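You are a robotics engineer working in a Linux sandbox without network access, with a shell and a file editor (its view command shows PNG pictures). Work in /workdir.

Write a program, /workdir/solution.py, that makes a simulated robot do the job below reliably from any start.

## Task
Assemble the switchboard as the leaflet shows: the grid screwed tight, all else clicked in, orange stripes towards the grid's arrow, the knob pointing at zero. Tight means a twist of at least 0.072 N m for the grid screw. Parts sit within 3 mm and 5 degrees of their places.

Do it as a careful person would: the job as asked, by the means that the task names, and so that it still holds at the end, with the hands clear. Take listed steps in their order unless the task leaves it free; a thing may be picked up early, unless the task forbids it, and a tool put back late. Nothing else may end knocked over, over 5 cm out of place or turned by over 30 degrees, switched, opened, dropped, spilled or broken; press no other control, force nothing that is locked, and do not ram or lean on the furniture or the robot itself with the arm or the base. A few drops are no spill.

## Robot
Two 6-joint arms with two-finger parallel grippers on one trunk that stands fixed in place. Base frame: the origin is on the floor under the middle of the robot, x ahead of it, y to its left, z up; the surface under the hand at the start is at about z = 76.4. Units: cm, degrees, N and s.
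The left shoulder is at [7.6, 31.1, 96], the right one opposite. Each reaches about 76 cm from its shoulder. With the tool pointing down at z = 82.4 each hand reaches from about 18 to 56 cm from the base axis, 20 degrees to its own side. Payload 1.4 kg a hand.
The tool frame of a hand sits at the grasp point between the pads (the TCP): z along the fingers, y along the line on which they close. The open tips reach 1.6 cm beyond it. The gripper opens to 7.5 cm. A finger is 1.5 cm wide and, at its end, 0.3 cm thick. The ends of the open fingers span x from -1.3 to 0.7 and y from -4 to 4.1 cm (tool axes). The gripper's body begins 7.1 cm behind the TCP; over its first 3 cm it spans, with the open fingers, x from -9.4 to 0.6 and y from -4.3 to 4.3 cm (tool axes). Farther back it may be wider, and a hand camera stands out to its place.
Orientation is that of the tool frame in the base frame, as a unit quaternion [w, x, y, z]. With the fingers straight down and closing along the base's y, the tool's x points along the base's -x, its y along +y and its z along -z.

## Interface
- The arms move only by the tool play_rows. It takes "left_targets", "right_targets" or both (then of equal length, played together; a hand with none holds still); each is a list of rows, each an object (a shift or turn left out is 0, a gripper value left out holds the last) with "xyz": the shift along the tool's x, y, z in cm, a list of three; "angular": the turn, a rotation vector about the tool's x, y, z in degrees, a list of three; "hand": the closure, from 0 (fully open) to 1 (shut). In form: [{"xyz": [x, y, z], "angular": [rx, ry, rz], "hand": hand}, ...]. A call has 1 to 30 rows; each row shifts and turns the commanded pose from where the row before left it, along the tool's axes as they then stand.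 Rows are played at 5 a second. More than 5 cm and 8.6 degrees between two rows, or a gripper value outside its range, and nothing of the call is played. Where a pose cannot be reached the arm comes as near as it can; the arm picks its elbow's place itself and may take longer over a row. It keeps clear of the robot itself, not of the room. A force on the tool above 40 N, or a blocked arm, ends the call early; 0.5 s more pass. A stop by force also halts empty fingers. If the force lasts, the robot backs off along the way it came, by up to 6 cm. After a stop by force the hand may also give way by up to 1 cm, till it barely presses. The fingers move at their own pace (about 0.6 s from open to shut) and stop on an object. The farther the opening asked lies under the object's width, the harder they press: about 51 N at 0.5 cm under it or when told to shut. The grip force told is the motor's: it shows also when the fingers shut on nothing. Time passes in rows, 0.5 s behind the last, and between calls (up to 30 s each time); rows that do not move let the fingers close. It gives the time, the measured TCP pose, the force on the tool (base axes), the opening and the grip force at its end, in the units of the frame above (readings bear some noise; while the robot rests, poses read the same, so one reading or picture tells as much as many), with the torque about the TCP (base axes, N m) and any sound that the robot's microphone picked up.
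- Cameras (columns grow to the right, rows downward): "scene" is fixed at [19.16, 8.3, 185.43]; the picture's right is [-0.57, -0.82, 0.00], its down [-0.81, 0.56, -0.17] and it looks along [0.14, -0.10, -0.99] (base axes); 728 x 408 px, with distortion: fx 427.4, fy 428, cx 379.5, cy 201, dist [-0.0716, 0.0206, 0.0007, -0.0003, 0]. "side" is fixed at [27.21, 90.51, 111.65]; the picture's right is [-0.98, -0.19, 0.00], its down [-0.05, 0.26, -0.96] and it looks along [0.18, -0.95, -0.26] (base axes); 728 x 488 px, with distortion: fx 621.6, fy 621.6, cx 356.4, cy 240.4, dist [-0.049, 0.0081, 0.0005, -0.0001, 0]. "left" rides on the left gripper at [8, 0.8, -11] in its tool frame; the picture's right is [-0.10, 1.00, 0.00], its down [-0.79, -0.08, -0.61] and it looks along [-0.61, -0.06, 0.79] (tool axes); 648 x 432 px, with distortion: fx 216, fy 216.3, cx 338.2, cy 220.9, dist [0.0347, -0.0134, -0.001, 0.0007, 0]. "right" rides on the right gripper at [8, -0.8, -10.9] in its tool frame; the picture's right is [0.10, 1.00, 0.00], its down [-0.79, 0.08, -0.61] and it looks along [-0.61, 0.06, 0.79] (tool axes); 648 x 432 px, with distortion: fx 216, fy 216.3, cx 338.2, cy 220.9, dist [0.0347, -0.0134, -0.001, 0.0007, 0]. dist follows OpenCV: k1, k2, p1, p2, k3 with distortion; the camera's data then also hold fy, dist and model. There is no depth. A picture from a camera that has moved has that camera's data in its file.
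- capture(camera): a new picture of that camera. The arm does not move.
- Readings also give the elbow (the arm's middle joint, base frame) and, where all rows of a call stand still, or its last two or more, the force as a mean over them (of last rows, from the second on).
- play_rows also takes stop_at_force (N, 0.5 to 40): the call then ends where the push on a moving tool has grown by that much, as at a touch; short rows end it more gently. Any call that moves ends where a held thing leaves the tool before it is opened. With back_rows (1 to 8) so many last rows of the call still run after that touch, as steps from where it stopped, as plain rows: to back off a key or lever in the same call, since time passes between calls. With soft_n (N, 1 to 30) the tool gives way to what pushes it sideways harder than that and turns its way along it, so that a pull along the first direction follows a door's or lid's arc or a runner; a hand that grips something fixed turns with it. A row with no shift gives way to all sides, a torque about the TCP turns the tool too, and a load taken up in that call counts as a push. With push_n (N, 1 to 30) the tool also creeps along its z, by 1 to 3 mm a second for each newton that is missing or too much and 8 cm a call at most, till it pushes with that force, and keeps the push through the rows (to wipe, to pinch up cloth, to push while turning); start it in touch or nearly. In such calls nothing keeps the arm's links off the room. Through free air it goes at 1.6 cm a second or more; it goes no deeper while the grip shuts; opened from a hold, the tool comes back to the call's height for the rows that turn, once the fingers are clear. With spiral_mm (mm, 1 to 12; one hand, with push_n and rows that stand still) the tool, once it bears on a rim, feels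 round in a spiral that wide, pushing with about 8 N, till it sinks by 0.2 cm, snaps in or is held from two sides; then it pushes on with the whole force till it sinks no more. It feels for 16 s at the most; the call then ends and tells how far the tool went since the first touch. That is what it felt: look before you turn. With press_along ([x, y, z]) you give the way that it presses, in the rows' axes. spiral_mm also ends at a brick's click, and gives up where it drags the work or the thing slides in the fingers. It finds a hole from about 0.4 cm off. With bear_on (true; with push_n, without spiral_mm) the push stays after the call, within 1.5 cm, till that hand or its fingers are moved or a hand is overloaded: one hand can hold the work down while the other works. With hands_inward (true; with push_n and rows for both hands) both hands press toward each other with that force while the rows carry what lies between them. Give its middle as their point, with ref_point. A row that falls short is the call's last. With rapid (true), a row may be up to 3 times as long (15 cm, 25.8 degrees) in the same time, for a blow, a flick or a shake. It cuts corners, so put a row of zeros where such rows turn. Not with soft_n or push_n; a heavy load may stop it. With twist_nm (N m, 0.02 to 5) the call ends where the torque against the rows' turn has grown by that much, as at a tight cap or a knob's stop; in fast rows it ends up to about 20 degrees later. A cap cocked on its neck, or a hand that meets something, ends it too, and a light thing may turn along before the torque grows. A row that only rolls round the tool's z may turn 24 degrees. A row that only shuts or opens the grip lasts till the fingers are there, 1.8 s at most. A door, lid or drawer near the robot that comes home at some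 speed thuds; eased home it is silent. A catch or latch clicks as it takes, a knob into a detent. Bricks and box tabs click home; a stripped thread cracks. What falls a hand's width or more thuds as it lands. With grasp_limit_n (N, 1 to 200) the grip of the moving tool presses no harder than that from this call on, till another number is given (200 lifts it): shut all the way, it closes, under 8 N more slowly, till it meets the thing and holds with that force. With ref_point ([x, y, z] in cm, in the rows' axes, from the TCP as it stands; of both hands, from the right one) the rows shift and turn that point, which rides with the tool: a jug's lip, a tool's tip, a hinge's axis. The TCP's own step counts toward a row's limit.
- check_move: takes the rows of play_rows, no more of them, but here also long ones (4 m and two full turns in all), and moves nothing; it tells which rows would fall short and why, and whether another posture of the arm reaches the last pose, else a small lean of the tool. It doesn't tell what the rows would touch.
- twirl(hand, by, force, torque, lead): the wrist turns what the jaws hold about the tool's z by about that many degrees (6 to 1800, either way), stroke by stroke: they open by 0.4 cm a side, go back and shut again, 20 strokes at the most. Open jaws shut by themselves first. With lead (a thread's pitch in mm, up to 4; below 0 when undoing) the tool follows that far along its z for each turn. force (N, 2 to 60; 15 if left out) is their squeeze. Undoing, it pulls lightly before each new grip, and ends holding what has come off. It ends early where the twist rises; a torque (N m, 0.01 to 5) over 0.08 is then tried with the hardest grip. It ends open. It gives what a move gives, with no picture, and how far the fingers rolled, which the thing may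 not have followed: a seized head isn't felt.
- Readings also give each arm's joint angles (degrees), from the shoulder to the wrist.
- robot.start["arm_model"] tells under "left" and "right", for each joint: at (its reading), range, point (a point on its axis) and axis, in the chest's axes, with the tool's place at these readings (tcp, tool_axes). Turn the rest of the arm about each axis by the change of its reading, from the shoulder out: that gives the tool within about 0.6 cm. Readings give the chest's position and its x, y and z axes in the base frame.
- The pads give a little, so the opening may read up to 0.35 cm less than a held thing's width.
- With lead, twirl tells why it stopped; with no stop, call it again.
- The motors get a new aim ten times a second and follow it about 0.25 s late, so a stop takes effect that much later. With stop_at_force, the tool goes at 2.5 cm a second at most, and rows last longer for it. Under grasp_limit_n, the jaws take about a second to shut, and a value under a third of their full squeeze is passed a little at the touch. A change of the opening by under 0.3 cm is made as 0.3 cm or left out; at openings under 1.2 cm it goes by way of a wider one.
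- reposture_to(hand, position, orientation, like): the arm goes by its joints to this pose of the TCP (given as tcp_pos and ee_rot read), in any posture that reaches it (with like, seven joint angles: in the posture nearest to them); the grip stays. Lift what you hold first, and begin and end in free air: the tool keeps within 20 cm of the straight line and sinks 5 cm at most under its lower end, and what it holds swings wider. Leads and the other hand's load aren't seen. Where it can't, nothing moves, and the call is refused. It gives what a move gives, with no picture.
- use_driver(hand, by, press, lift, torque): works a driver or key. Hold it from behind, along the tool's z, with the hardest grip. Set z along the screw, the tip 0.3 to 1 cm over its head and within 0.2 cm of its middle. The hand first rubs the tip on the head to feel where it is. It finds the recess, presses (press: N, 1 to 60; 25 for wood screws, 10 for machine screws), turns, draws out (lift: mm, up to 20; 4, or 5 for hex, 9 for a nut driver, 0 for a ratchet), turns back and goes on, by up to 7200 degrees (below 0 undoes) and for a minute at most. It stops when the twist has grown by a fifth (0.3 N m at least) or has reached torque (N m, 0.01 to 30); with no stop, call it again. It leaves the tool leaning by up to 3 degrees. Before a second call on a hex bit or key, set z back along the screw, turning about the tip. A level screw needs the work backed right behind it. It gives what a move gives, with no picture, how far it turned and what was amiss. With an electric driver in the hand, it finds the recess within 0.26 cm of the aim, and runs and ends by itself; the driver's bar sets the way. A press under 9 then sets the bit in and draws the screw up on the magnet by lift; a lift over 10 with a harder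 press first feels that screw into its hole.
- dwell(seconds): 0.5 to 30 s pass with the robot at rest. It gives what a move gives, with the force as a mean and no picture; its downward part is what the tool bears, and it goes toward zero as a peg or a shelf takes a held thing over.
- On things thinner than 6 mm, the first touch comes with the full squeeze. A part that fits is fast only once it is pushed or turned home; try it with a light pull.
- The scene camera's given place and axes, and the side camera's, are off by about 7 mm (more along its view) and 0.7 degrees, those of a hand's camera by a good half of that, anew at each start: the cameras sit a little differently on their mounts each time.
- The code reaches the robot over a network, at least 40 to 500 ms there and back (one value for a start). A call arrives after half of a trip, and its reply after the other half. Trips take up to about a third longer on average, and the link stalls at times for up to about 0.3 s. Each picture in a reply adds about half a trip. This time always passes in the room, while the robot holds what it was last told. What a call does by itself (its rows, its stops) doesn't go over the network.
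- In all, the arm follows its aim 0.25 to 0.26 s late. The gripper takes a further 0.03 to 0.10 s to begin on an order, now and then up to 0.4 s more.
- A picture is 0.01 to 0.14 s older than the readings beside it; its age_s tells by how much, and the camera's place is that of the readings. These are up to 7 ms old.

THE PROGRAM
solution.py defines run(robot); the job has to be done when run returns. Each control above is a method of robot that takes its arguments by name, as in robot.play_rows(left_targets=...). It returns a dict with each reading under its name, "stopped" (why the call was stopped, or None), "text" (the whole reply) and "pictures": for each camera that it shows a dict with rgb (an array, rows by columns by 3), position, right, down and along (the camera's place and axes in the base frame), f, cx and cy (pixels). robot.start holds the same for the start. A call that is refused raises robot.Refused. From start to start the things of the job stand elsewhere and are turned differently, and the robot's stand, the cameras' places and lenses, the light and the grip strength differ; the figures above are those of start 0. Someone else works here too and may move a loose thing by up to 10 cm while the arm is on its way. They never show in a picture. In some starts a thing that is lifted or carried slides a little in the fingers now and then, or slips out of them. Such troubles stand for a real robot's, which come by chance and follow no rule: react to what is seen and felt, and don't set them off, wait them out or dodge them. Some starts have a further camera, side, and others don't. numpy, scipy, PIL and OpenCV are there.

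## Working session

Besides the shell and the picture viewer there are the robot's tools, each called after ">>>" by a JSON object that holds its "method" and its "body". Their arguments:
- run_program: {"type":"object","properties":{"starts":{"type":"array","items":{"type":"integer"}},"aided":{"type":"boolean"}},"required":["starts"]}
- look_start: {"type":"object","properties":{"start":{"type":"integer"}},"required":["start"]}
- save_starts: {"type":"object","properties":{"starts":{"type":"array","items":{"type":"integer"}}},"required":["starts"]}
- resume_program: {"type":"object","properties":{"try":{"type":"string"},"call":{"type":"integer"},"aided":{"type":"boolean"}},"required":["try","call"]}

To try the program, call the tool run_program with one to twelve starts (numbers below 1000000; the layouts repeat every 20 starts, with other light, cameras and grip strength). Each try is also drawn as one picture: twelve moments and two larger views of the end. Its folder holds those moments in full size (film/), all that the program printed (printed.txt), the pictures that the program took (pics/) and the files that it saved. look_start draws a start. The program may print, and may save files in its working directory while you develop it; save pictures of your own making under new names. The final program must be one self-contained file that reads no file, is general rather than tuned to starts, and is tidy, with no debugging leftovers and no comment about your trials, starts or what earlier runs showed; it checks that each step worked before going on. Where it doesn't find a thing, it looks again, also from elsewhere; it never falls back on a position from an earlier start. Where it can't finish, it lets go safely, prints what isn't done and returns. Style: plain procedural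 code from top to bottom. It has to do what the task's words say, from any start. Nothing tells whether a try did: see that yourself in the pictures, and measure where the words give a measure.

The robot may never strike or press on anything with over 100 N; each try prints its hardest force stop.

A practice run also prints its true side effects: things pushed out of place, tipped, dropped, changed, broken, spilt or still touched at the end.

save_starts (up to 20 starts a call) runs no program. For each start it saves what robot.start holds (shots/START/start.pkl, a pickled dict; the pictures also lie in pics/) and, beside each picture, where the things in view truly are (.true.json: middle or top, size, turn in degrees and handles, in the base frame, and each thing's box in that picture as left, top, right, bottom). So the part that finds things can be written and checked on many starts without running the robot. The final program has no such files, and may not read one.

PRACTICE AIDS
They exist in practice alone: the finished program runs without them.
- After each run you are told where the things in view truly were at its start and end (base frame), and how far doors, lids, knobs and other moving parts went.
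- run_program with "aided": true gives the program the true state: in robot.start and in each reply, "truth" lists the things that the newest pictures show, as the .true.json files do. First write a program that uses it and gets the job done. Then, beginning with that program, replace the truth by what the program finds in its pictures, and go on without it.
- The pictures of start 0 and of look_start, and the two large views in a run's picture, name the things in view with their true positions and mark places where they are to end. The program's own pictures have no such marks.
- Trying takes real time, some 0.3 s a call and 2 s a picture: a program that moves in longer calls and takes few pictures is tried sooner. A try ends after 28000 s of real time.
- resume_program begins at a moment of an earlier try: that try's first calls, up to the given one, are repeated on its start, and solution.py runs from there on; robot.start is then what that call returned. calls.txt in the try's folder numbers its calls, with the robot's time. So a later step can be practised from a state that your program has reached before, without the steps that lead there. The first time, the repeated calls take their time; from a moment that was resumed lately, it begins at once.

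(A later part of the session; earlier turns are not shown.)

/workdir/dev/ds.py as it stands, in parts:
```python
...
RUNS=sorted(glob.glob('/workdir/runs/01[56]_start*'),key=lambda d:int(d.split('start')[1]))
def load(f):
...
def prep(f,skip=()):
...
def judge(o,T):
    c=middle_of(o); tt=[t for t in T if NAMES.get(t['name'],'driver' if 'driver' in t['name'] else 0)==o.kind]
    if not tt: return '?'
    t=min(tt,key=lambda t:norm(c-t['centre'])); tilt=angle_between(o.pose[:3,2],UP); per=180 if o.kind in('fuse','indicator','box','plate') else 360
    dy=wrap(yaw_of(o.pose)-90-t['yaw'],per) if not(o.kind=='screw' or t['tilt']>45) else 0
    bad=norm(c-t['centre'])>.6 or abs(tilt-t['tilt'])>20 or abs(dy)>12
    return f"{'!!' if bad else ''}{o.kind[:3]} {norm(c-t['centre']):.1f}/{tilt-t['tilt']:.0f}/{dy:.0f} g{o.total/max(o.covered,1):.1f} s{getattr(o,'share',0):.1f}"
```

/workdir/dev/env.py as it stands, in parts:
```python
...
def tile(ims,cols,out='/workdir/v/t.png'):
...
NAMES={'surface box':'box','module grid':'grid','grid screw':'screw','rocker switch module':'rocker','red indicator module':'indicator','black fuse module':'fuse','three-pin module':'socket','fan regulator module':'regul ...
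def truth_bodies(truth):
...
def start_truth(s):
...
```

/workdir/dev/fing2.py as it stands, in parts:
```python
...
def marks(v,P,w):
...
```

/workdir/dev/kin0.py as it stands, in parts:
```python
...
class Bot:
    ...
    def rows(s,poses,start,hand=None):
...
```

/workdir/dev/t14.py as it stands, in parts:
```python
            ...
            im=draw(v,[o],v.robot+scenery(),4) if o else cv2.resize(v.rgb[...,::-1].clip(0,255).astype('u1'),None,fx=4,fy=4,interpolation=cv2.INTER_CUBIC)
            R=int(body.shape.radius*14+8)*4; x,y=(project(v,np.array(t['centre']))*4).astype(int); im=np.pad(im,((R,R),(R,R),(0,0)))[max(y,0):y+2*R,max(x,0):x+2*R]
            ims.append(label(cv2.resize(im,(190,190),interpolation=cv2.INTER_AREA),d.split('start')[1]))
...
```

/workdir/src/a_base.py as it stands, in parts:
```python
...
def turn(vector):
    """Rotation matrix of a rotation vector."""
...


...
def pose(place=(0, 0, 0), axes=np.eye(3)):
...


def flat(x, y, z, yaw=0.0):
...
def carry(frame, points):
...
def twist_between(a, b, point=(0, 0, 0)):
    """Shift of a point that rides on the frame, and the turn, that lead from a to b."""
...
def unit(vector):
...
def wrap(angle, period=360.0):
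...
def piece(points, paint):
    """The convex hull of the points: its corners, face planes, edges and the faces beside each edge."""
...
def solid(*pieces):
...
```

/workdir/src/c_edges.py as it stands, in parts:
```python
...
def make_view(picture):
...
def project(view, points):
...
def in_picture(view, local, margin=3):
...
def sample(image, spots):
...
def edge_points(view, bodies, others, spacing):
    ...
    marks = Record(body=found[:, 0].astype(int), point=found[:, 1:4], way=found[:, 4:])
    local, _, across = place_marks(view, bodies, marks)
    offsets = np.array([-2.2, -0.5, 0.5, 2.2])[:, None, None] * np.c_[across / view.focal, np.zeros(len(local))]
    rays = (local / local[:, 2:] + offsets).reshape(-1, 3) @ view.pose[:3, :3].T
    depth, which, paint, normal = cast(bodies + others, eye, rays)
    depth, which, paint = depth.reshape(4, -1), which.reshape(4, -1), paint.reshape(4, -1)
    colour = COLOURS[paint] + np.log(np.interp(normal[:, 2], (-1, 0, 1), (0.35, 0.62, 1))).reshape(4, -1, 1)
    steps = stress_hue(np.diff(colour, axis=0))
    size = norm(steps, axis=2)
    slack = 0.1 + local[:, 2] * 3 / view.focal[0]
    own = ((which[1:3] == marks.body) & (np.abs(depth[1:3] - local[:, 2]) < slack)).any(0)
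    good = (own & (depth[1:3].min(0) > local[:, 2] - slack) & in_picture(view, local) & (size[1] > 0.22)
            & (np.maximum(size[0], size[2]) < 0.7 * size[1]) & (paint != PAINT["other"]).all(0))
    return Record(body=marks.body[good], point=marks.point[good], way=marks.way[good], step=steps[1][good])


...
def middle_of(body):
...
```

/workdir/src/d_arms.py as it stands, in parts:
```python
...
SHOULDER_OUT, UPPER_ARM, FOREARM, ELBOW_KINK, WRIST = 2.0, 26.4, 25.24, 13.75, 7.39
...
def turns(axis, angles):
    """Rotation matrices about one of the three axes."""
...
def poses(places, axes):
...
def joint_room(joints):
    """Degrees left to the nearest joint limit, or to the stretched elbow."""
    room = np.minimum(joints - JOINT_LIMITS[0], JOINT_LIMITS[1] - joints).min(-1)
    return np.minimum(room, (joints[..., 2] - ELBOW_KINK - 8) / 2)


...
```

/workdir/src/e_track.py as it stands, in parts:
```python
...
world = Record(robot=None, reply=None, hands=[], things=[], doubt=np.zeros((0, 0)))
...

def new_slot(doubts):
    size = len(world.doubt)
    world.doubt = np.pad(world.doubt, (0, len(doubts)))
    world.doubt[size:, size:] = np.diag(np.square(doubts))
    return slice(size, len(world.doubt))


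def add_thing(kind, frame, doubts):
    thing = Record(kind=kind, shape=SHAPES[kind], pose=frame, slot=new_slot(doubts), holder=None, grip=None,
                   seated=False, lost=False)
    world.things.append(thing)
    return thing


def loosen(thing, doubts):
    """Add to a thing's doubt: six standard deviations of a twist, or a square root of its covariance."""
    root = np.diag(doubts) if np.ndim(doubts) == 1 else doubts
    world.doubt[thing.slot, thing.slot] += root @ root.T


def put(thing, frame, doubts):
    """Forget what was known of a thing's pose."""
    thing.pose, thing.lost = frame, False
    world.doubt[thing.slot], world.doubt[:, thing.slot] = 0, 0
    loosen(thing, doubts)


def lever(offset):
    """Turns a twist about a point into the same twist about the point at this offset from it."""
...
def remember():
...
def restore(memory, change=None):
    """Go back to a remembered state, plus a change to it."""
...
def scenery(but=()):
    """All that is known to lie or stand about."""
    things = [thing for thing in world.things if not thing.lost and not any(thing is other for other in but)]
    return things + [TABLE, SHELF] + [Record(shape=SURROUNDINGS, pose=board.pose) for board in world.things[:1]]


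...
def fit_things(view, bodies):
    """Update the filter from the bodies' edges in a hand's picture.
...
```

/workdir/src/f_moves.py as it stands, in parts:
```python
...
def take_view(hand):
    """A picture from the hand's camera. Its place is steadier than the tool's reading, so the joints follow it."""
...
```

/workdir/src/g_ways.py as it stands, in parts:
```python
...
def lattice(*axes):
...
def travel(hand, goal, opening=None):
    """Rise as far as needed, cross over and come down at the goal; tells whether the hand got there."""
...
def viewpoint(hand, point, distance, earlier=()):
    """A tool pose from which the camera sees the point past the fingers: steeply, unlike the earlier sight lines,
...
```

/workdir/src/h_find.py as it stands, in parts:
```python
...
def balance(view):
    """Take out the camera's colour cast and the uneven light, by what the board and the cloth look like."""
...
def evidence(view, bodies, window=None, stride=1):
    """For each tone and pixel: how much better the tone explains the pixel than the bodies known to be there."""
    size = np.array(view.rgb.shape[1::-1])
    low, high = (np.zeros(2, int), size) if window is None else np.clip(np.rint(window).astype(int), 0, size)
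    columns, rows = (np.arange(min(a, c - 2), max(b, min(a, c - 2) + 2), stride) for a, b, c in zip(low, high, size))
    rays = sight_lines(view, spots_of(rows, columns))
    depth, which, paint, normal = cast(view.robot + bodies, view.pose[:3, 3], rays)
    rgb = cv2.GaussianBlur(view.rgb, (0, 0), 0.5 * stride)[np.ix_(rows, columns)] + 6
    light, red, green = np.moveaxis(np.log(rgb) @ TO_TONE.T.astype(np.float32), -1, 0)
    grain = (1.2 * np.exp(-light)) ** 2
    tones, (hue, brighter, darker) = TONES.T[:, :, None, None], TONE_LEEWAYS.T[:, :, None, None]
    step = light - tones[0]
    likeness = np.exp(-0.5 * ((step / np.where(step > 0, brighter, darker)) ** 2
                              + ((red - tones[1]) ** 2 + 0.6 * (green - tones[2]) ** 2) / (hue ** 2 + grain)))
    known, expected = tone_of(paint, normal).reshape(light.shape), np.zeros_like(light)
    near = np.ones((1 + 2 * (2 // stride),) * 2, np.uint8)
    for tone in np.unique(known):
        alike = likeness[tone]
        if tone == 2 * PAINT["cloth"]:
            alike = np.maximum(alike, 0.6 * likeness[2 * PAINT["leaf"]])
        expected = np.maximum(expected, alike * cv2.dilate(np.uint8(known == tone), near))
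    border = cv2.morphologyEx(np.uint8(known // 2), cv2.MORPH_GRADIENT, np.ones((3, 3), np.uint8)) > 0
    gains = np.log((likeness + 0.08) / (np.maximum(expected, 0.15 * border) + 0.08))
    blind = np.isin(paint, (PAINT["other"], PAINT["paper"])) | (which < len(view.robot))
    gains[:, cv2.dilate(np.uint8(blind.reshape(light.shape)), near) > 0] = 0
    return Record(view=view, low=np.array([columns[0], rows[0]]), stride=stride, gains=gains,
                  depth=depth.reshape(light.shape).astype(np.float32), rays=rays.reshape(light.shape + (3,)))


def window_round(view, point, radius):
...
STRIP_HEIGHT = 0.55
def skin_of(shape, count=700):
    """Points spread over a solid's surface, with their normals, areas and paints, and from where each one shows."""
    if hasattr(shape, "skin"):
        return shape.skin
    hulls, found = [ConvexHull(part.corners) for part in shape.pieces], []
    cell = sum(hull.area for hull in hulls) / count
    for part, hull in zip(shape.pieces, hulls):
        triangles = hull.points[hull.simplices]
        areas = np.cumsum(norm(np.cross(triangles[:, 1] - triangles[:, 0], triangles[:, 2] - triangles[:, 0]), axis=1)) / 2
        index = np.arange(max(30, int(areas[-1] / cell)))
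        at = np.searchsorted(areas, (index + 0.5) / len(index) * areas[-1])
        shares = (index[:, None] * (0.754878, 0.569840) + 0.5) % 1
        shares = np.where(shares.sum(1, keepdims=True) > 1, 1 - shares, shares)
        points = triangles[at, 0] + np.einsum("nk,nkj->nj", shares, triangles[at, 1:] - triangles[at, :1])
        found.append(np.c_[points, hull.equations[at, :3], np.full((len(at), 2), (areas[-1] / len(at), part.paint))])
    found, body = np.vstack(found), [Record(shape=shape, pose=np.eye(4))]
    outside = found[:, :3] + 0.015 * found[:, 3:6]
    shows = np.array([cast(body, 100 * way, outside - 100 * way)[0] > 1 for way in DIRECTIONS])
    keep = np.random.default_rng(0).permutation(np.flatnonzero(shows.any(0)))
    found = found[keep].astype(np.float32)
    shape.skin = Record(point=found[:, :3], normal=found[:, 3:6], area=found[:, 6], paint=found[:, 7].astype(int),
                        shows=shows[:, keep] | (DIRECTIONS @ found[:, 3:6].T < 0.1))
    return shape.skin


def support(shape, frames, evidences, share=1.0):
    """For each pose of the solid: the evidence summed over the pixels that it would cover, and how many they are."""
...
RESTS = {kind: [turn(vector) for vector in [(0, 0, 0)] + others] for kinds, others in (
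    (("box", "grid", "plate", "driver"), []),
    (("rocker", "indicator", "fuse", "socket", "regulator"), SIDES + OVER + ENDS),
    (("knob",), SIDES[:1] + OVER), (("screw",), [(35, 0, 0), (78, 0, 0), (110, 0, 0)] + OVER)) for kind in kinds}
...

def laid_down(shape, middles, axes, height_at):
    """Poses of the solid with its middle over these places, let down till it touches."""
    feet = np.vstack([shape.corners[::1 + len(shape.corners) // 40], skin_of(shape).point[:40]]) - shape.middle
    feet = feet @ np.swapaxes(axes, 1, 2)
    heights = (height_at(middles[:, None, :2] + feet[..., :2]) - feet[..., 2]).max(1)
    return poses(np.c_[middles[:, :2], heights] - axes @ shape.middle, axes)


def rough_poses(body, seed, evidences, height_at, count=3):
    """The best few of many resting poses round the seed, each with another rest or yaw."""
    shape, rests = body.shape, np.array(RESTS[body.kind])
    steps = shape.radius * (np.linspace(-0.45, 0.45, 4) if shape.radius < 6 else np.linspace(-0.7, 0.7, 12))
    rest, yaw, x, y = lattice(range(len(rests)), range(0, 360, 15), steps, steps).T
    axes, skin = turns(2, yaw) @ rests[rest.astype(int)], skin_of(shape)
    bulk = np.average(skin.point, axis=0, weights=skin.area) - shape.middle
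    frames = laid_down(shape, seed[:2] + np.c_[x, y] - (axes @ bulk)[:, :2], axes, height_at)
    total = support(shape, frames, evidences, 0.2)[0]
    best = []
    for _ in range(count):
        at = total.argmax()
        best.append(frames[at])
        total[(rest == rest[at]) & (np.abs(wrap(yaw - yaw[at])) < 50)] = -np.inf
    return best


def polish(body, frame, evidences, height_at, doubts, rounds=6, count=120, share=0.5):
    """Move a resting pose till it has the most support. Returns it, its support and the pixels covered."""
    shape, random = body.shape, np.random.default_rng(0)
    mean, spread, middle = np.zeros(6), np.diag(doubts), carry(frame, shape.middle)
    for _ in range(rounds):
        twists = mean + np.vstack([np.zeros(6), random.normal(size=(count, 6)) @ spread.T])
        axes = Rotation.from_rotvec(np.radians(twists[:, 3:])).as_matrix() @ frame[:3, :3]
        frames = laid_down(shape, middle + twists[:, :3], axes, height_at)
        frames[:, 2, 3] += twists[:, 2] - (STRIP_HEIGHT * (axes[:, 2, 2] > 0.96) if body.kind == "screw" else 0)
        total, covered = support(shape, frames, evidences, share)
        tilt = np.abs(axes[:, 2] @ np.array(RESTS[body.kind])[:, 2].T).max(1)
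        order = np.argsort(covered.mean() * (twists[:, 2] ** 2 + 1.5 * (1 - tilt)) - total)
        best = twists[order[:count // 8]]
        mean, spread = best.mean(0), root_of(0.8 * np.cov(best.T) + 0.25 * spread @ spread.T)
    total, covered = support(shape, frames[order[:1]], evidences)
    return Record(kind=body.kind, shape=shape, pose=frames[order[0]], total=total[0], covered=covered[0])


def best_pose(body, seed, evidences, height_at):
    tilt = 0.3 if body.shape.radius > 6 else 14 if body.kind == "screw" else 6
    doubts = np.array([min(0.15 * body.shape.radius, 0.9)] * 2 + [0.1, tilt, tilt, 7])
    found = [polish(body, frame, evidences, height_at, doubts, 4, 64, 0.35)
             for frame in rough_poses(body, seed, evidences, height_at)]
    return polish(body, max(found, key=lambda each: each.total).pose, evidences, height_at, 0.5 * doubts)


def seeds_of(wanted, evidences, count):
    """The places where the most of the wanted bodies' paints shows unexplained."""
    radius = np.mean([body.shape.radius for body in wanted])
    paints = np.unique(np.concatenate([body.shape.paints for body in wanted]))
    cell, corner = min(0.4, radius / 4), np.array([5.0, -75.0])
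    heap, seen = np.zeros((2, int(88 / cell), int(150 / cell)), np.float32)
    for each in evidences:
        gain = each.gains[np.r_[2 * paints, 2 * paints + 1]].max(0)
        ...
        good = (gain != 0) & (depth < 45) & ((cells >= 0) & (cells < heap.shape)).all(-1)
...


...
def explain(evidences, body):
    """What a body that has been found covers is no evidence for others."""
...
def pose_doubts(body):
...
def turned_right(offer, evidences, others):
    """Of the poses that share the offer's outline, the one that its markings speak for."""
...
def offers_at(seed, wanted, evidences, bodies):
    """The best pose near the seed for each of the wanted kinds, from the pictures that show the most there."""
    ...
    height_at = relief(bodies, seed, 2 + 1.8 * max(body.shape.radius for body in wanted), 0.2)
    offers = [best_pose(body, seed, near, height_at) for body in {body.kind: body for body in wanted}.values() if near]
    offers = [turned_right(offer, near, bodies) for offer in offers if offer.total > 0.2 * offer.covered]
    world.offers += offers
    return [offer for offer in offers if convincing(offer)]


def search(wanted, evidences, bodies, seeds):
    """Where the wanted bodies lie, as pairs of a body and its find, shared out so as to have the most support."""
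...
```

View /workdir/v/t.png

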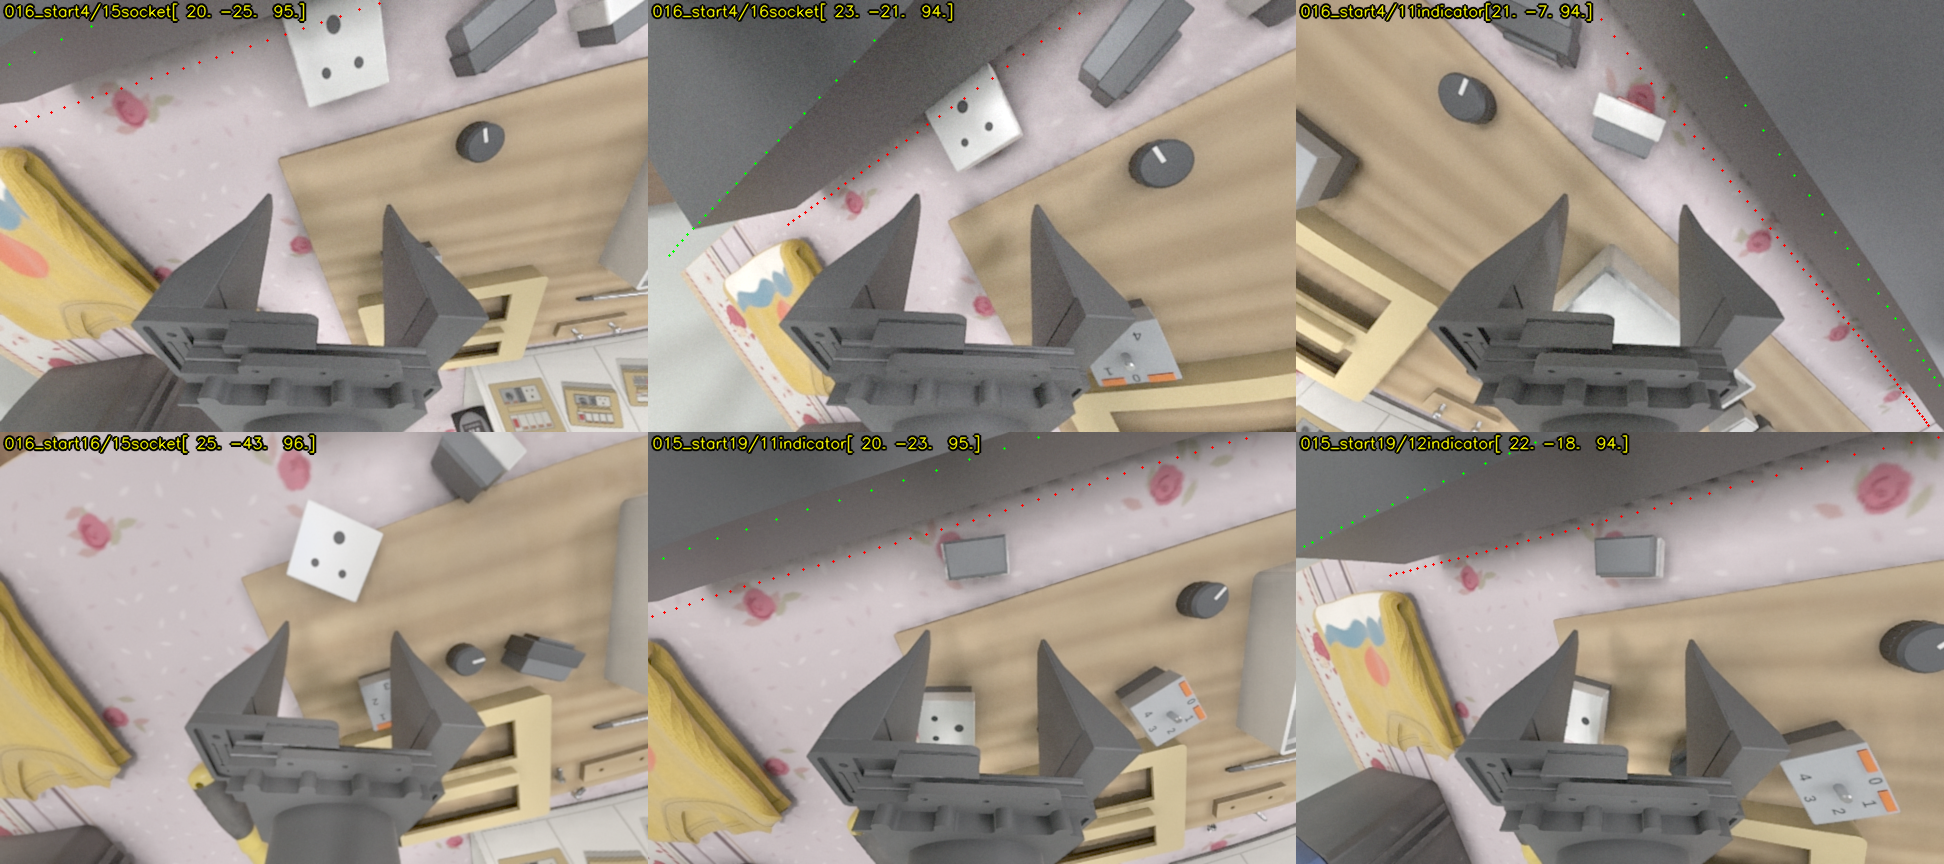

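```bash
cd /workdir && python3 - <<'EOF'
p='src/h_find.py'; s=open(p).read()
a=s.index("def rough_poses"); b=s.index("def polish")
s=s[:a]+'''def rough_poses(body, seed, evidences, height_at):
    """Of many resting poses round the seed: the best upright one, and the best few with another rest or yaw."""
    shape, rests = body.shape, np.array(RESTS[body.kind])
    steps = shape.radius * (np.linspace(-0.45, 0.45, 4) if shape.radius < 6 else np.linspace(-0.7, 0.7, 12))
    rest, yaw, x, y = lattice(range(len(rests)), range(0, 360, 15), steps, steps).T
    axes, skin = turns(2, yaw) @ rests[rest.astype(int)], skin_of(shape)
    bulk = np.average(skin.point, axis=0, weights=skin.area) - shape.middle
    frames = laid_down(shape, seed[:2] + np.c_[x, y] - (axes @ bulk)[:, :2], axes, height_at, body.kind)
    total, best = support(shape, frames, evidences, 0.2)[0], []
    for allowed in (rest == 0, True, True, True)[:2 + len(rests) // 2]:
        at = np.where(allowed, total, -np.inf).argmax()
        best.append(frames[at])
        total[(rest == rest[at]) & ((np.abs(wrap(yaw - yaw[at])) < 50) | (body.kind == "knob"))] = -np.inf
    return best


'''+s[b:]
s=s.replace('''def laid_down(shape, middles, axes, height_at):
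    """Poses of the solid with its middle over these places, let down till it touches."""''','''def laid_down(shape, middles, axes, height_at, kind=None):
    """Poses of the solid with its middle over these places, let down till it touches. An upright screw is in a hole."""''')
s=s.replace('''    return poses(np.c_[middles[:, :2], heights] - axes''','''    heights -= STRIP_HEIGHT * (axes[:, 2, 2] > 0.96) * (kind == "screw")
    return poses(np.c_[middles[:, :2], heights] - axes''')
s=s.replace('''axes, height_at)
        frames[:, 2, 3] += twists[:, 2] - (STRIP_HEIGHT * (axes[:, 2, 2] > 0.96) if body.kind == "screw" else 0)''','''axes, height_at, body.kind)
        frames[:, 2, 3] += twists[:, 2]''')
a=s.index("def best_pose"); b=s.index("def seeds_of")
s=s[:a]+'''def best_poses(body, seed, evidences, height_at):
    """The best supported pose near the seed, and the upright one too if it is not far behind."""
    tilt = 0.3 if body.shape.radius > 6 else 14 if body.kind == "screw" else 6
    doubts = np.array([min(0.15 * body.shape.radius, 0.9)] * 2 + [0.1, tilt, tilt, 7])
    found = [polish(body, frame, evidences, height_at, doubts, 4, 64, 0.35)
             for frame in rough_poses(body, seed, evidences, height_at)]
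    best = max(found, key=lambda each: each.total)
    kept = [best] + found[:1] * int(best.pose[2, 2] < 0.9 and found[0].total > 0.7 * best.total)
    return [polish(body, each.pose, evidences, height_at, 0.5 * doubts) for each in kept if each.total > 0]


'''+s[b:]
s=s.replace('''    offers = [best_pose(body, seed, near, height_at) for body in {body.kind: body for body in wanted}.values() if near]
    offers = [turned_right(offer, near, bodies) for offer in offers if offer.total > 0.2 * offer.covered]
''','''    offers = [offer for body in {body.kind: body for body in wanted}.values() if near
              for offer in best_poses(body, seed, near, height_at) if offer.total > 0.2 * offer.covered]
    least = 0.5 * max((offer.total for offer in offers), default=0)
    offers = [turned_right(offer, near, bodies) for offer in offers if offer.total > least]
''')
open(p,'w').write(s)

p='src/d_arms.py'; s=open(p).read()
s=s.replace("(joints[..., 2] - ELBOW_KINK - 8) / 2)","(joints[..., 2] - ELBOW_KINK - 14) / 2)")
open(p,'w').write(s)

p='src/e_track.py'; s=open(p).read()
s=s.replace('''    thing = Record(kind=kind, shape=SHAPES[kind], pose=frame, slot=new_slot(doubts), holder=None, grip=None,
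                   seated=False, lost=False)''','''    thing = Thing(kind=kind, shape=SHAPES[kind], pose=frame, slot=new_slot(doubts), holder=None, grip=None,
                  host=None, lost=False)''')
s=s.replace('''def new_slot''','''Thing = type("Thing", (Record,), dict(__eq__=object.__eq__, __ne__=object.__ne__, __hash__=object.__hash__))


def new_slot''',1).replace('''pose=np.eye(4))


Thing''','''pose=np.eye(4))
Thing''')
s=s.replace('''def loosen(thing, doubts):
    """Add to a thing's doubt: six standard deviations of a twist, or a square root of its covariance."""
    root = np.diag(doubts) if np.ndim(doubts) == 1 else doubts
    world.doubt[thing.slot, thing.slot] += root @ root.T


def put(thing, frame, doubts):
    """Forget what was known of a thing's pose."""
    thing.pose, thing.lost = frame, False
    world.doubt[thing.slot], world.doubt[:, thing.slot] = 0, 0
    loosen(thing, doubts)
''','''def root_host(thing):
    return thing if thing.host is None else root_host(thing.host)


def family(thing):
    """A thing with all that has been put into it."""
    return [thing] + [part for child in world.things if child.host is thing for part in family(child)]


def loosen(thing, doubts):
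    """Add to the doubt of a thing's pose, as the six standard deviations of a twist. What sits in it goes along."""
    root = np.zeros((len(world.doubt), 6))
    for part in family(thing):
        root[part.slot] = lever(middle_of(part) - middle_of(thing)) * doubts
    world.doubt += root @ root.T


def put(thing, frame, doubts):
    """Forget what was known of a thing's pose, but for how it sits in its host."""
    change, move = np.eye(len(world.doubt)), frame @ inv(thing.pose)
    parts = family(thing)
    for part in parts:
        part.pose, part.lost = move @ part.pose, False
    for part in parts:
        change[part.slot, thing.slot] -= lever(middle_of(part) - middle_of(thing))
        if thing.host is not None:
            change[part.slot, thing.host.slot] = lever(middle_of(part) - middle_of(thing.host))
    world.doubt = change @ world.doubt @ change.T
    loosen(thing, doubts)
''')
s=s.replace("things = [thing for thing in world.things if not thing.lost and not any(thing is other for other in but)]","things = [thing for thing in world.things if not thing.lost and thing not in but]")
open(p,'w').write(s)
EOF
cat > src/i_look.py <<'EOF'


# ---------------------------------------------------------------- looking at things, and looking for them

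LEVEL = np.array([1, 1, 0.1, 0.3, 0.3, 6])
LOOKALIKES = (("rocker", "indicator", "fuse"), ("socket", "regulator"))
OVERVIEW = ((0, 4), (-2, 27), (-12, -8), (-8, -28), (8, -18))


def things_of(*kinds):
    return [thing for thing in world.things if thing.kind in kinds]


def find_board(view):
    """The pose of the rectangle of the board's size that is the most wood-coloured against its surroundings."""
    x, y = np.meshgrid(np.arange(-5, 95, 0.5), np.arange(-75, 75, 0.5), indexing="ij")
    points = np.stack([x, y, np.full_like(x, BOARD_Z)], -1)
    colour = np.log(sample(view.rgb, project(view, points)) + 6)
    shown, yellow = in_picture(view, carry(inv(view.pose), points)), colour[..., 1] - colour[..., 2]
    yellow = shown * (np.clip(yellow - np.percentile(yellow[shown], 25), 0, 0.24) - 0.12)
    x_near, y_near = np.meshgrid(*[np.arange(-46, 46.1, 0.5)] * 2, indexing="ij")
    best = []
    for yaw in np.arange(-20, 20.1, 1.0):
        along = np.stack([x_near, y_near], -1) @ turn((0, 0, yaw))[:2, :2]
        out = (np.abs(along) - SHAPES["board"].high[:2]).max(-1)
        mask = np.clip(-out, -0.5, 0.5) * np.where(out > -3, out < 2.5, 0.15)
        score = cv2.filter2D(yellow.astype(np.float32), -1, mask.astype(np.float32), borderType=cv2.BORDER_CONSTANT)
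        best.append((score.max(), x.ravel()[score.argmax()], y.ravel()[score.argmax()], BOARD_Z, yaw))
    score, *place = max(best)
    return flat(*place) if score > 30 else None


def look(hand, *focus, ignore=()):
    """Take a picture and refine all poses by it. view.seen lists the things that showed where they should;
    those in focus may have slipped a little."""
    view, slack = take_view(hand), 1.0
    things = [thing for thing in scenery(ignore)[:-3] if thing.holder in (None, hand) and thing.kind != "driver"]
    for thing in things:
        if thing.host is None and thing.kind != "board":
            loosen(thing, 0.015 * LEVEL)
    memory, missed = remember(), []
    while True:
        for thing in focus:
            if thing.holder is not None:
                loosen(thing, slack ** 1.2 * np.array([0.04, 0.01, 0.04, 0.2, 0.8, 0.2]))
            elif thing in things:
                loosen(root_host(thing), slack * 0.1 * LEVEL)
        shown, share = fit_things(view, things)
        bad = [thing for thing, count, part in zip(things, shown, share) if count >= 8 and part < 0.38]
        if not bad:
            break
        restore(memory)
        if slack == 1 and set(bad) & set(focus):
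            slack = 7.0
        else:
            things, missed = [thing for thing in things if thing not in bad], missed + bad
    view.seen, view.missed = [thing for thing, count in zip(things, shown) if count >= 8], missed
    view.shares = dict(zip(things, zip(shown, share)))
    return view


def look_at(point, distance, earlier=(), focus=(), ignore=(), hands=None):
    """Bring a camera to where it sees the point, unlike the earlier views if it can, and look."""
    lines, offers = [unit(point - view.pose[:3, 3]) for view in earlier], []
    for hand in hands or world.hands:
        cost, tool = viewpoint(hand, point, distance, lines)
        cost += 0.8 * hand.parked + norm(point - hand.shoulder[:3, 3]) / 12 + 5 * (hand.held is not None)
        offers.append((cost, hand, tool))
    _, hand, tool = min(offers, key=lambda offer: offer[0])
    if tool is not None:
        travel(hand, tool, None if hand.held else FULL_OPENING)
    view = look(hand, *focus, ignore=ignore)
    balance(view)
    return view


def whole(thing):
    """A thing and all that sits in it, as one body."""
    parts = family(thing)
    shape = thing.shape if len(parts) == 1 else solid(*[
        piece(carry(inv(thing.pose) @ part.pose, each.corners), list(PAINTS)[each.paint])
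        for part in parts for each in part.shape.pieces])
    return Record(kind=thing.kind, shape=shape, thing=thing)


def take_find(thing, offer):
    """Box and plate look the same either way round; they count as facing the way they did."""
    flip = thing.kind in ("box", "plate") and offer.pose[:3, 0] @ thing.pose[:3, 0] < 0
    put(thing, offer.pose @ flat(0, 0, 0, 180 * flip), 0.7 * pose_doubts(offer))


def find_in(views, things):
    """Search the pictures for those of the things that are lost, the large ones first."""
    evidences = [evidence(view, scenery(), stride=1 if things[0].kind == "screw" else 2) for view in views]
    for kinds in (["box"], ["grid"], ["plate"], ["driver"], sum(LOOKALIKES, ()), ["knob"], ["screw"]):
        wanted = [whole(thing) for thing in things if thing.lost and thing.kind in kinds]
        if wanted:
            for body, offer in search(wanted, evidences, scenery(), seeds_of(wanted, evidences, len(wanted) + 7)):
                take_find(body.thing, offer)
                explain(evidences, offer)
    return not any(thing.lost for thing in things)


def lose(thing):
    for part in family(thing):
        part.lost = True


def seek(things, near=None):
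    """Look for things: round a point first, then all over the board, then from close by."""
    board, tiny = world.things[0], things[0].kind == "screw"
    for thing in things:
        lose(thing)
    tours = [([carry(board.pose, (*spot, 0)) for spot in OVERVIEW], 29)] * (not tiny)
    tours += [([carry(board.pose, (x, y, 0)) for y in ys], 20)
              for x, ys in ((14, (10, -6, -22)), (-2, (-30, -14, 2)), (-16, (2, -16, -34)), (6, (20, 34)), (-14, (34, 18)))]
    if near is not None:
        tours = [([near, near], 18 if tiny else 26)] * 2 + tours
    earlier = []
    for points, distance in tours:
        for point in points:
            earlier.append(look_at(point, distance, earlier if point is near else ()))
        if find_in(earlier[-len(points):], things):
            return True
    return False


def inspect(thing):
    """Look at a loose thing closely from two sides and settle how it lies. Tells whether it is there."""
    views, middle, body = [], middle_of(thing), whole(thing)
    for _ in range(2):
        views.append(look_at(middle, 14 + body.shape.radius, views, ignore=family(thing)))
    others, stride = scenery(family(thing)), 1 + (body.shape.radius > 6)
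    evidences = [evidence(view, others, window_round(view, middle, body.shape.radius + 2.5), stride) for view in views]
    rivals = [Record(kind=kind, shape=SHAPES[kind]) for kinds in LOOKALIKES if thing.kind in kinds for kind in kinds]
    offers = offers_at(middle, rivals or [body], evidences, others)
    best = max((offer for offer in offers if offer.kind == thing.kind), key=worth, default=None)
    if best is None or best.share < 0.45 or best.total < 0.93 * max(offer.total for offer in offers):
        return False
    take_find(thing, best)
    return True
EOF
cat > dev/t17.py <<'EOF'
from ds import *
import env
# board from the scene camera
errs=[]
for n in range(40):
    s=pickle.load(open(f'/workdir/shots/{n}/start.pkl','rb')); v=make_view(s['pictures']['scene']); b=[t for t in truth_bodies(start_truth(n)) if t.kind=='board'][0]
    t0=time.time(); f=find_board(v); errs.append(twist_between(b.pose,f)[[0,1,5]] if f is not None else np.full(3,99))
errs=np.array(errs); print(time.time()-t0,errs.mean(0),errs.std(0),np.abs(errs).max(0))
EOF
cd dev; python3 t17.py
```

```text
0.24118304252624512 [ 0.03 -0.12 -0.05] [0.83 1.23 0.95] [2.5 3.  1. ]
```

```bash
cd /workdir/dev && sed -i 's/R=int(body.shape.radius\*14+8)\*4/R=int(body.shape.radius*14+12)*4/' t14.py && python3 t14.py screw | sed 's/ | /|/g'
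```

```text
0|0.8s|scr 0.1/11/0 g1.0 s0.9|!!scr 0.7/160/0 g0.8 s0.5
2|0.7s|scr 0.1/2/0 g1.1 s0.5|scr 0.1/6/0 g0.7 s0.7
4|0.6s|scr 0.2/6/0 g0.5 s0.7|scr 0.2/10/0 g0.8 s0.7
5|0.7s|!!no screw['scr 0.1/2/0 g0.4 s0.4']|scr 0.1/5/0 g1.1 s0.5
8|0.6s|!!no screw['!!scr 0.6/-168/0 g1.2 s0.3']|!!no screw['!!scr 0.2/-31/0 g0.6 s0.3']
9|0.6s|!!no screw['scr 0.1/-3/0 g1.0 s0.3', 'scr 0.1/-3/0 g1.0 s0.3']|!!no screw['!!scr 0.6/29/0 g0.6 s0.3']
10|0.7s|!!no screw['!!scr 0.3/-21/0 g0.8 s0.3']|!!no screw['scr 0.2/0/0 g-0.0 s0.3']
15|0.6s|!!no screw['!!scr 0.7/85/0 g0.4 s0.5', '!!scr 1.1/-69/0 g0.4 s0.5']|!!no screw[]
16|0.7s|!!no screw['scr 0.1/-4/0 g0.8 s0.3', '!!scr 0.4/-39/0 g0.5 s0.2']|!!no screw['!!scr 0.6/98/0 g-0.2 s0.3']
19|0.6s|scr 0.1/-3/0 g1.3 s0.6|scr 0.1/3/0 g0.8 s0.4
```

View /workdir/v/t.png

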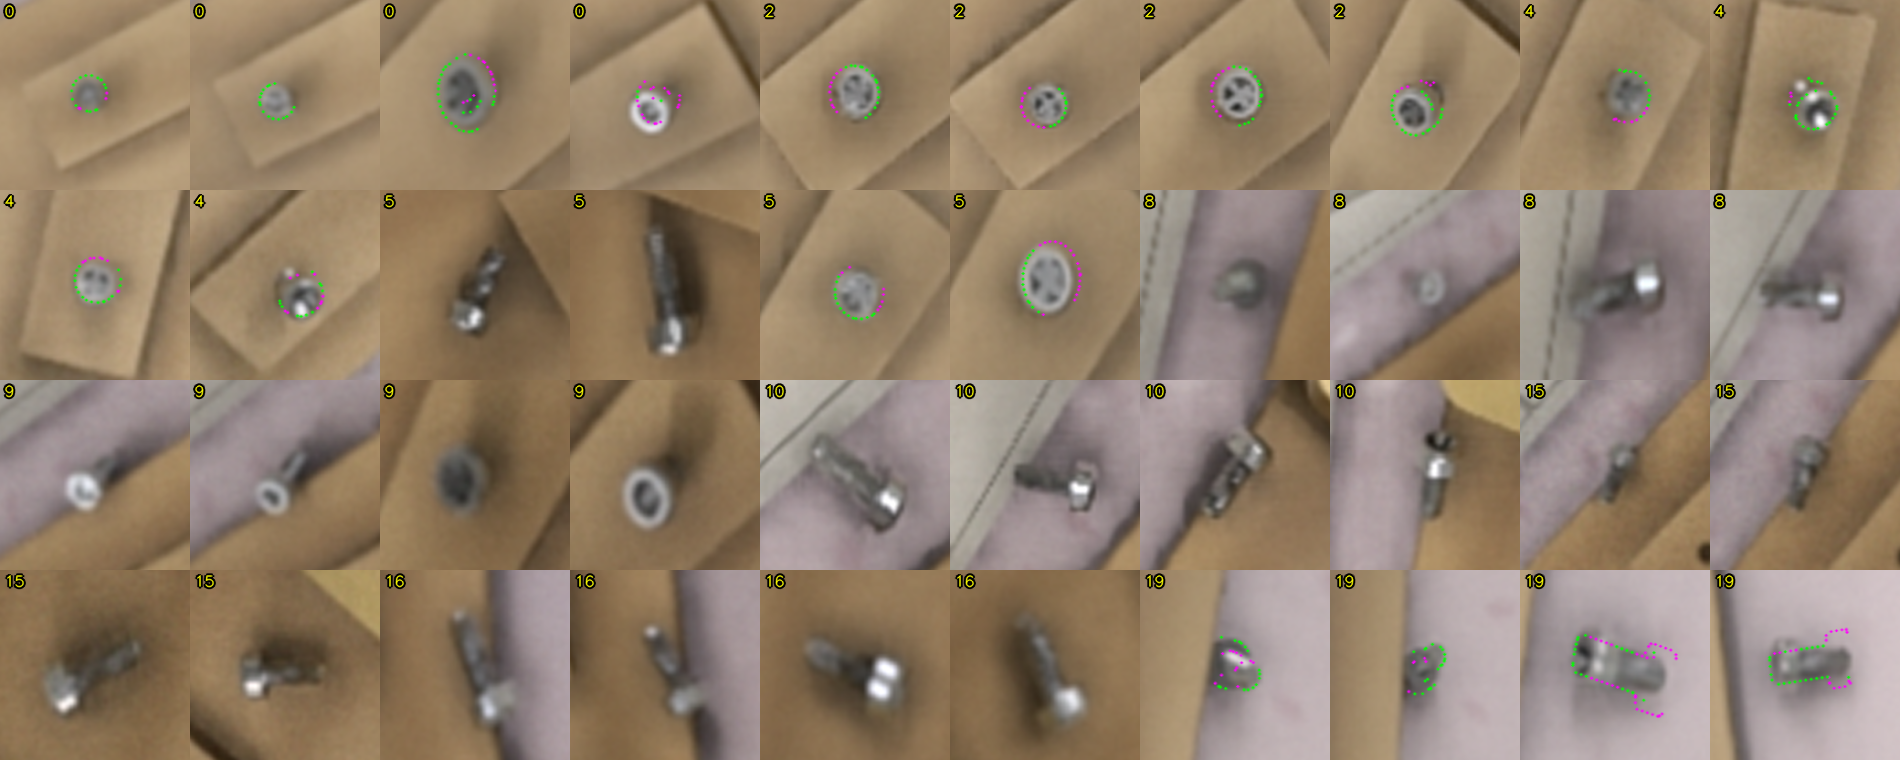

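```bash
cd /workdir/dev && cat > scr.py <<'EOF'
from ds import *
def screw_cases():
    for d in RUNS:
        T=pickle.load(open(d+'/truth.pk','rb')); fs=sorted(glob.glob(d+'/*screw.pkl'))
        for t,a,b in zip([t for t in T if NAMES.get(t['name'])=='screw'],fs[::2],fs[1::2]): yield d.split('start')[1],t,[a,b],fs
EOF
cat > t18.py <<'EOF'
from scr import *
ims=[];rows=[[],[],[]]
for s,t,fs,_ in screw_cases():
    if s in('0','2'): continue
    for f in fs:
        v=prep(f); x,y=project(v,np.array(t['centre'])).astype(int); R=22
        c=np.pad(cv2.GaussianBlur(v.rgb,(0,0),.6),((R,R),(R,R),(0,0)),mode='edge')[y:y+2*R,x:x+2*R]; l=np.log(c+6)
        rg,gb=l[...,0]-l[...,1],l[...,1]-l[...,2]
        g=lambda a:cv2.cvtColor(np.clip(a*255,0,255).astype('u1'),cv2.COLOR_GRAY2BGR)
        for r,i in zip(rows,(c[...,::-1].clip(0,255).astype('u1'),g(.75-(rg-.31*gb)/.16),g(.9-gb/.5))): r.append(cv2.resize(i,(120,120),interpolation=cv2.INTER_CUBIC))
for k in range(0,len(rows[0]),16):
    for r in rows: ims+=r[k:k+16]
tile(ims,16)
EOF
python3 t18.py
```

```text
(no output)
```

View /workdir/v/t.png

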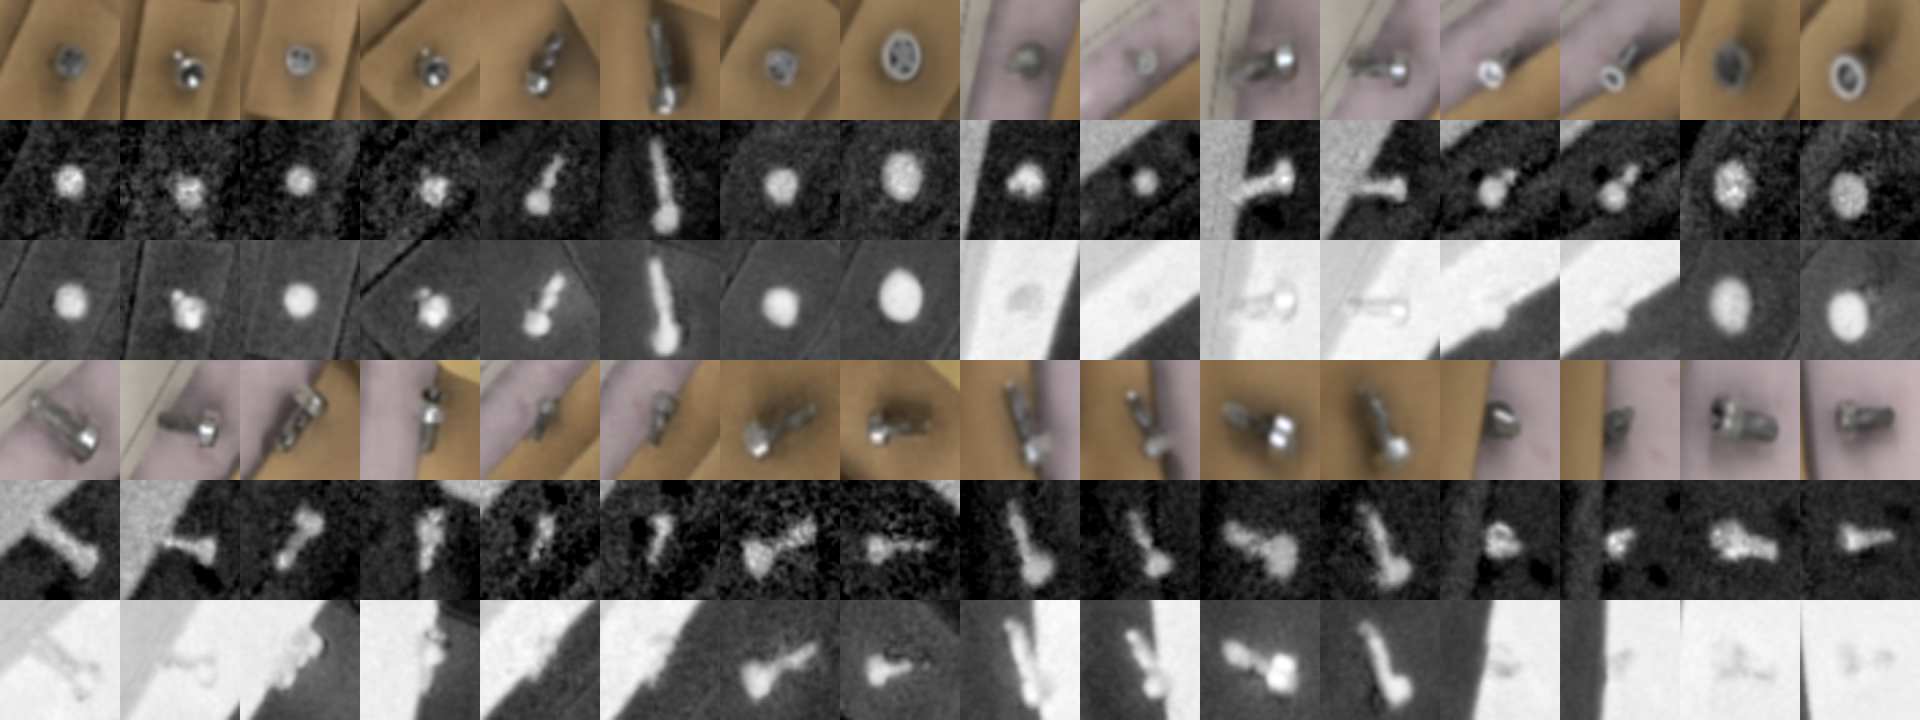

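```bash
cd /workdir && python3 - <<'EOF'
p='src/h_find.py'; s=open(p).read()
s=s.replace('''    blind = np.isin(paint''','''    ground, cloth = (cv2.erode(np.uint8(np.isin(known // 2, [PAINT[name] for name in names])), near) > 0
                     for names in (("wood", "cloth"), ("cloth",)))
    grey = np.clip((0.052 - red + 0.31 * green) / 0.022, -2, 2) - cloth * np.clip((green - 0.1) / 0.02, 0, 4)
    gains[2 * PAINT["steel"]:][:2] = np.where(ground, grey, 0.5 * gains[2 * PAINT["steel"]])
    blind = np.isin(paint''')
open(p,'w').write(s)
p='src/c_edges.py'; s=open(p).read()
s=s.replace('''    return Record(body=marks.body[good]''','''    shiny = (paint[1:3] == PAINT["steel"]).any(0) & np.isin(paint[1:3], (PAINT["wood"], PAINT["cloth"])).any(0)
    steps[1, shiny] -= steps[1, shiny].mean(1, keepdims=True)
    return Record(body=marks.body[good]''')
s=s.replace('''    size = norm(steps, axis=2)
''','''    steps[:, (paint[1:3] == PAINT["steel"]).all(0)] = 0
    size = norm(steps, axis=2)
''')
open(p,'w').write(s)
p='src/b_models.py'; s=open(p).read()
s=s.replace("cs=0.25","cs=0.21")
open(p,'w').write(s)
EOF
cd dev;  python3 t14.py screw | sed 's/ | /|/g'
```

```text
0|0.7s|!!no screw['scr 0.2/12/0 g0.5 s0.8']|scr 0.1/10/0 g0.8 s0.6
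2|0.7s|scr 0.1/3/0 g0.6 s0.5|scr 0.1/8/0 g0.5 s0.6
4|0.6s|scr 0.1/4/0 g0.7 s0.8|scr 0.1/3/0 g0.5 s0.5
5|0.7s|!!no screw['scr 0.1/-2/0 g0.3 s0.3']|scr 0.1/6/0 g1.1 s0.4
8|0.7s|!!scr 0.6/-172/0 g0.8 s0.5|!!scr 0.3/-36/0 g0.5 s0.4
9|0.7s|scr 0.0/-5/0 g1.0 s0.4|!!scr 0.5/27/0 g0.4 s0.4
10|0.7s|!!scr 0.1/-23/0 g0.7 s0.4|!!no screw['scr 0.1/3/0 g0.1 s0.4']
15|0.6s|!!no screw['!!scr 0.7/84/0 g0.2 s0.5']|!!no screw[]
16|0.7s|!!no screw['!!scr 0.6/99/0 g0.0 s0.3']|scr 0.1/-1/0 g0.4 s0.4
19|0.6s|!!scr 0.5/-168/0 g0.7 s0.5|!!no screw['!!scr 0.4/33/0 g-0.0 s0.2', '!!scr 0.3/-73/0 g0.1 s0.1']
```

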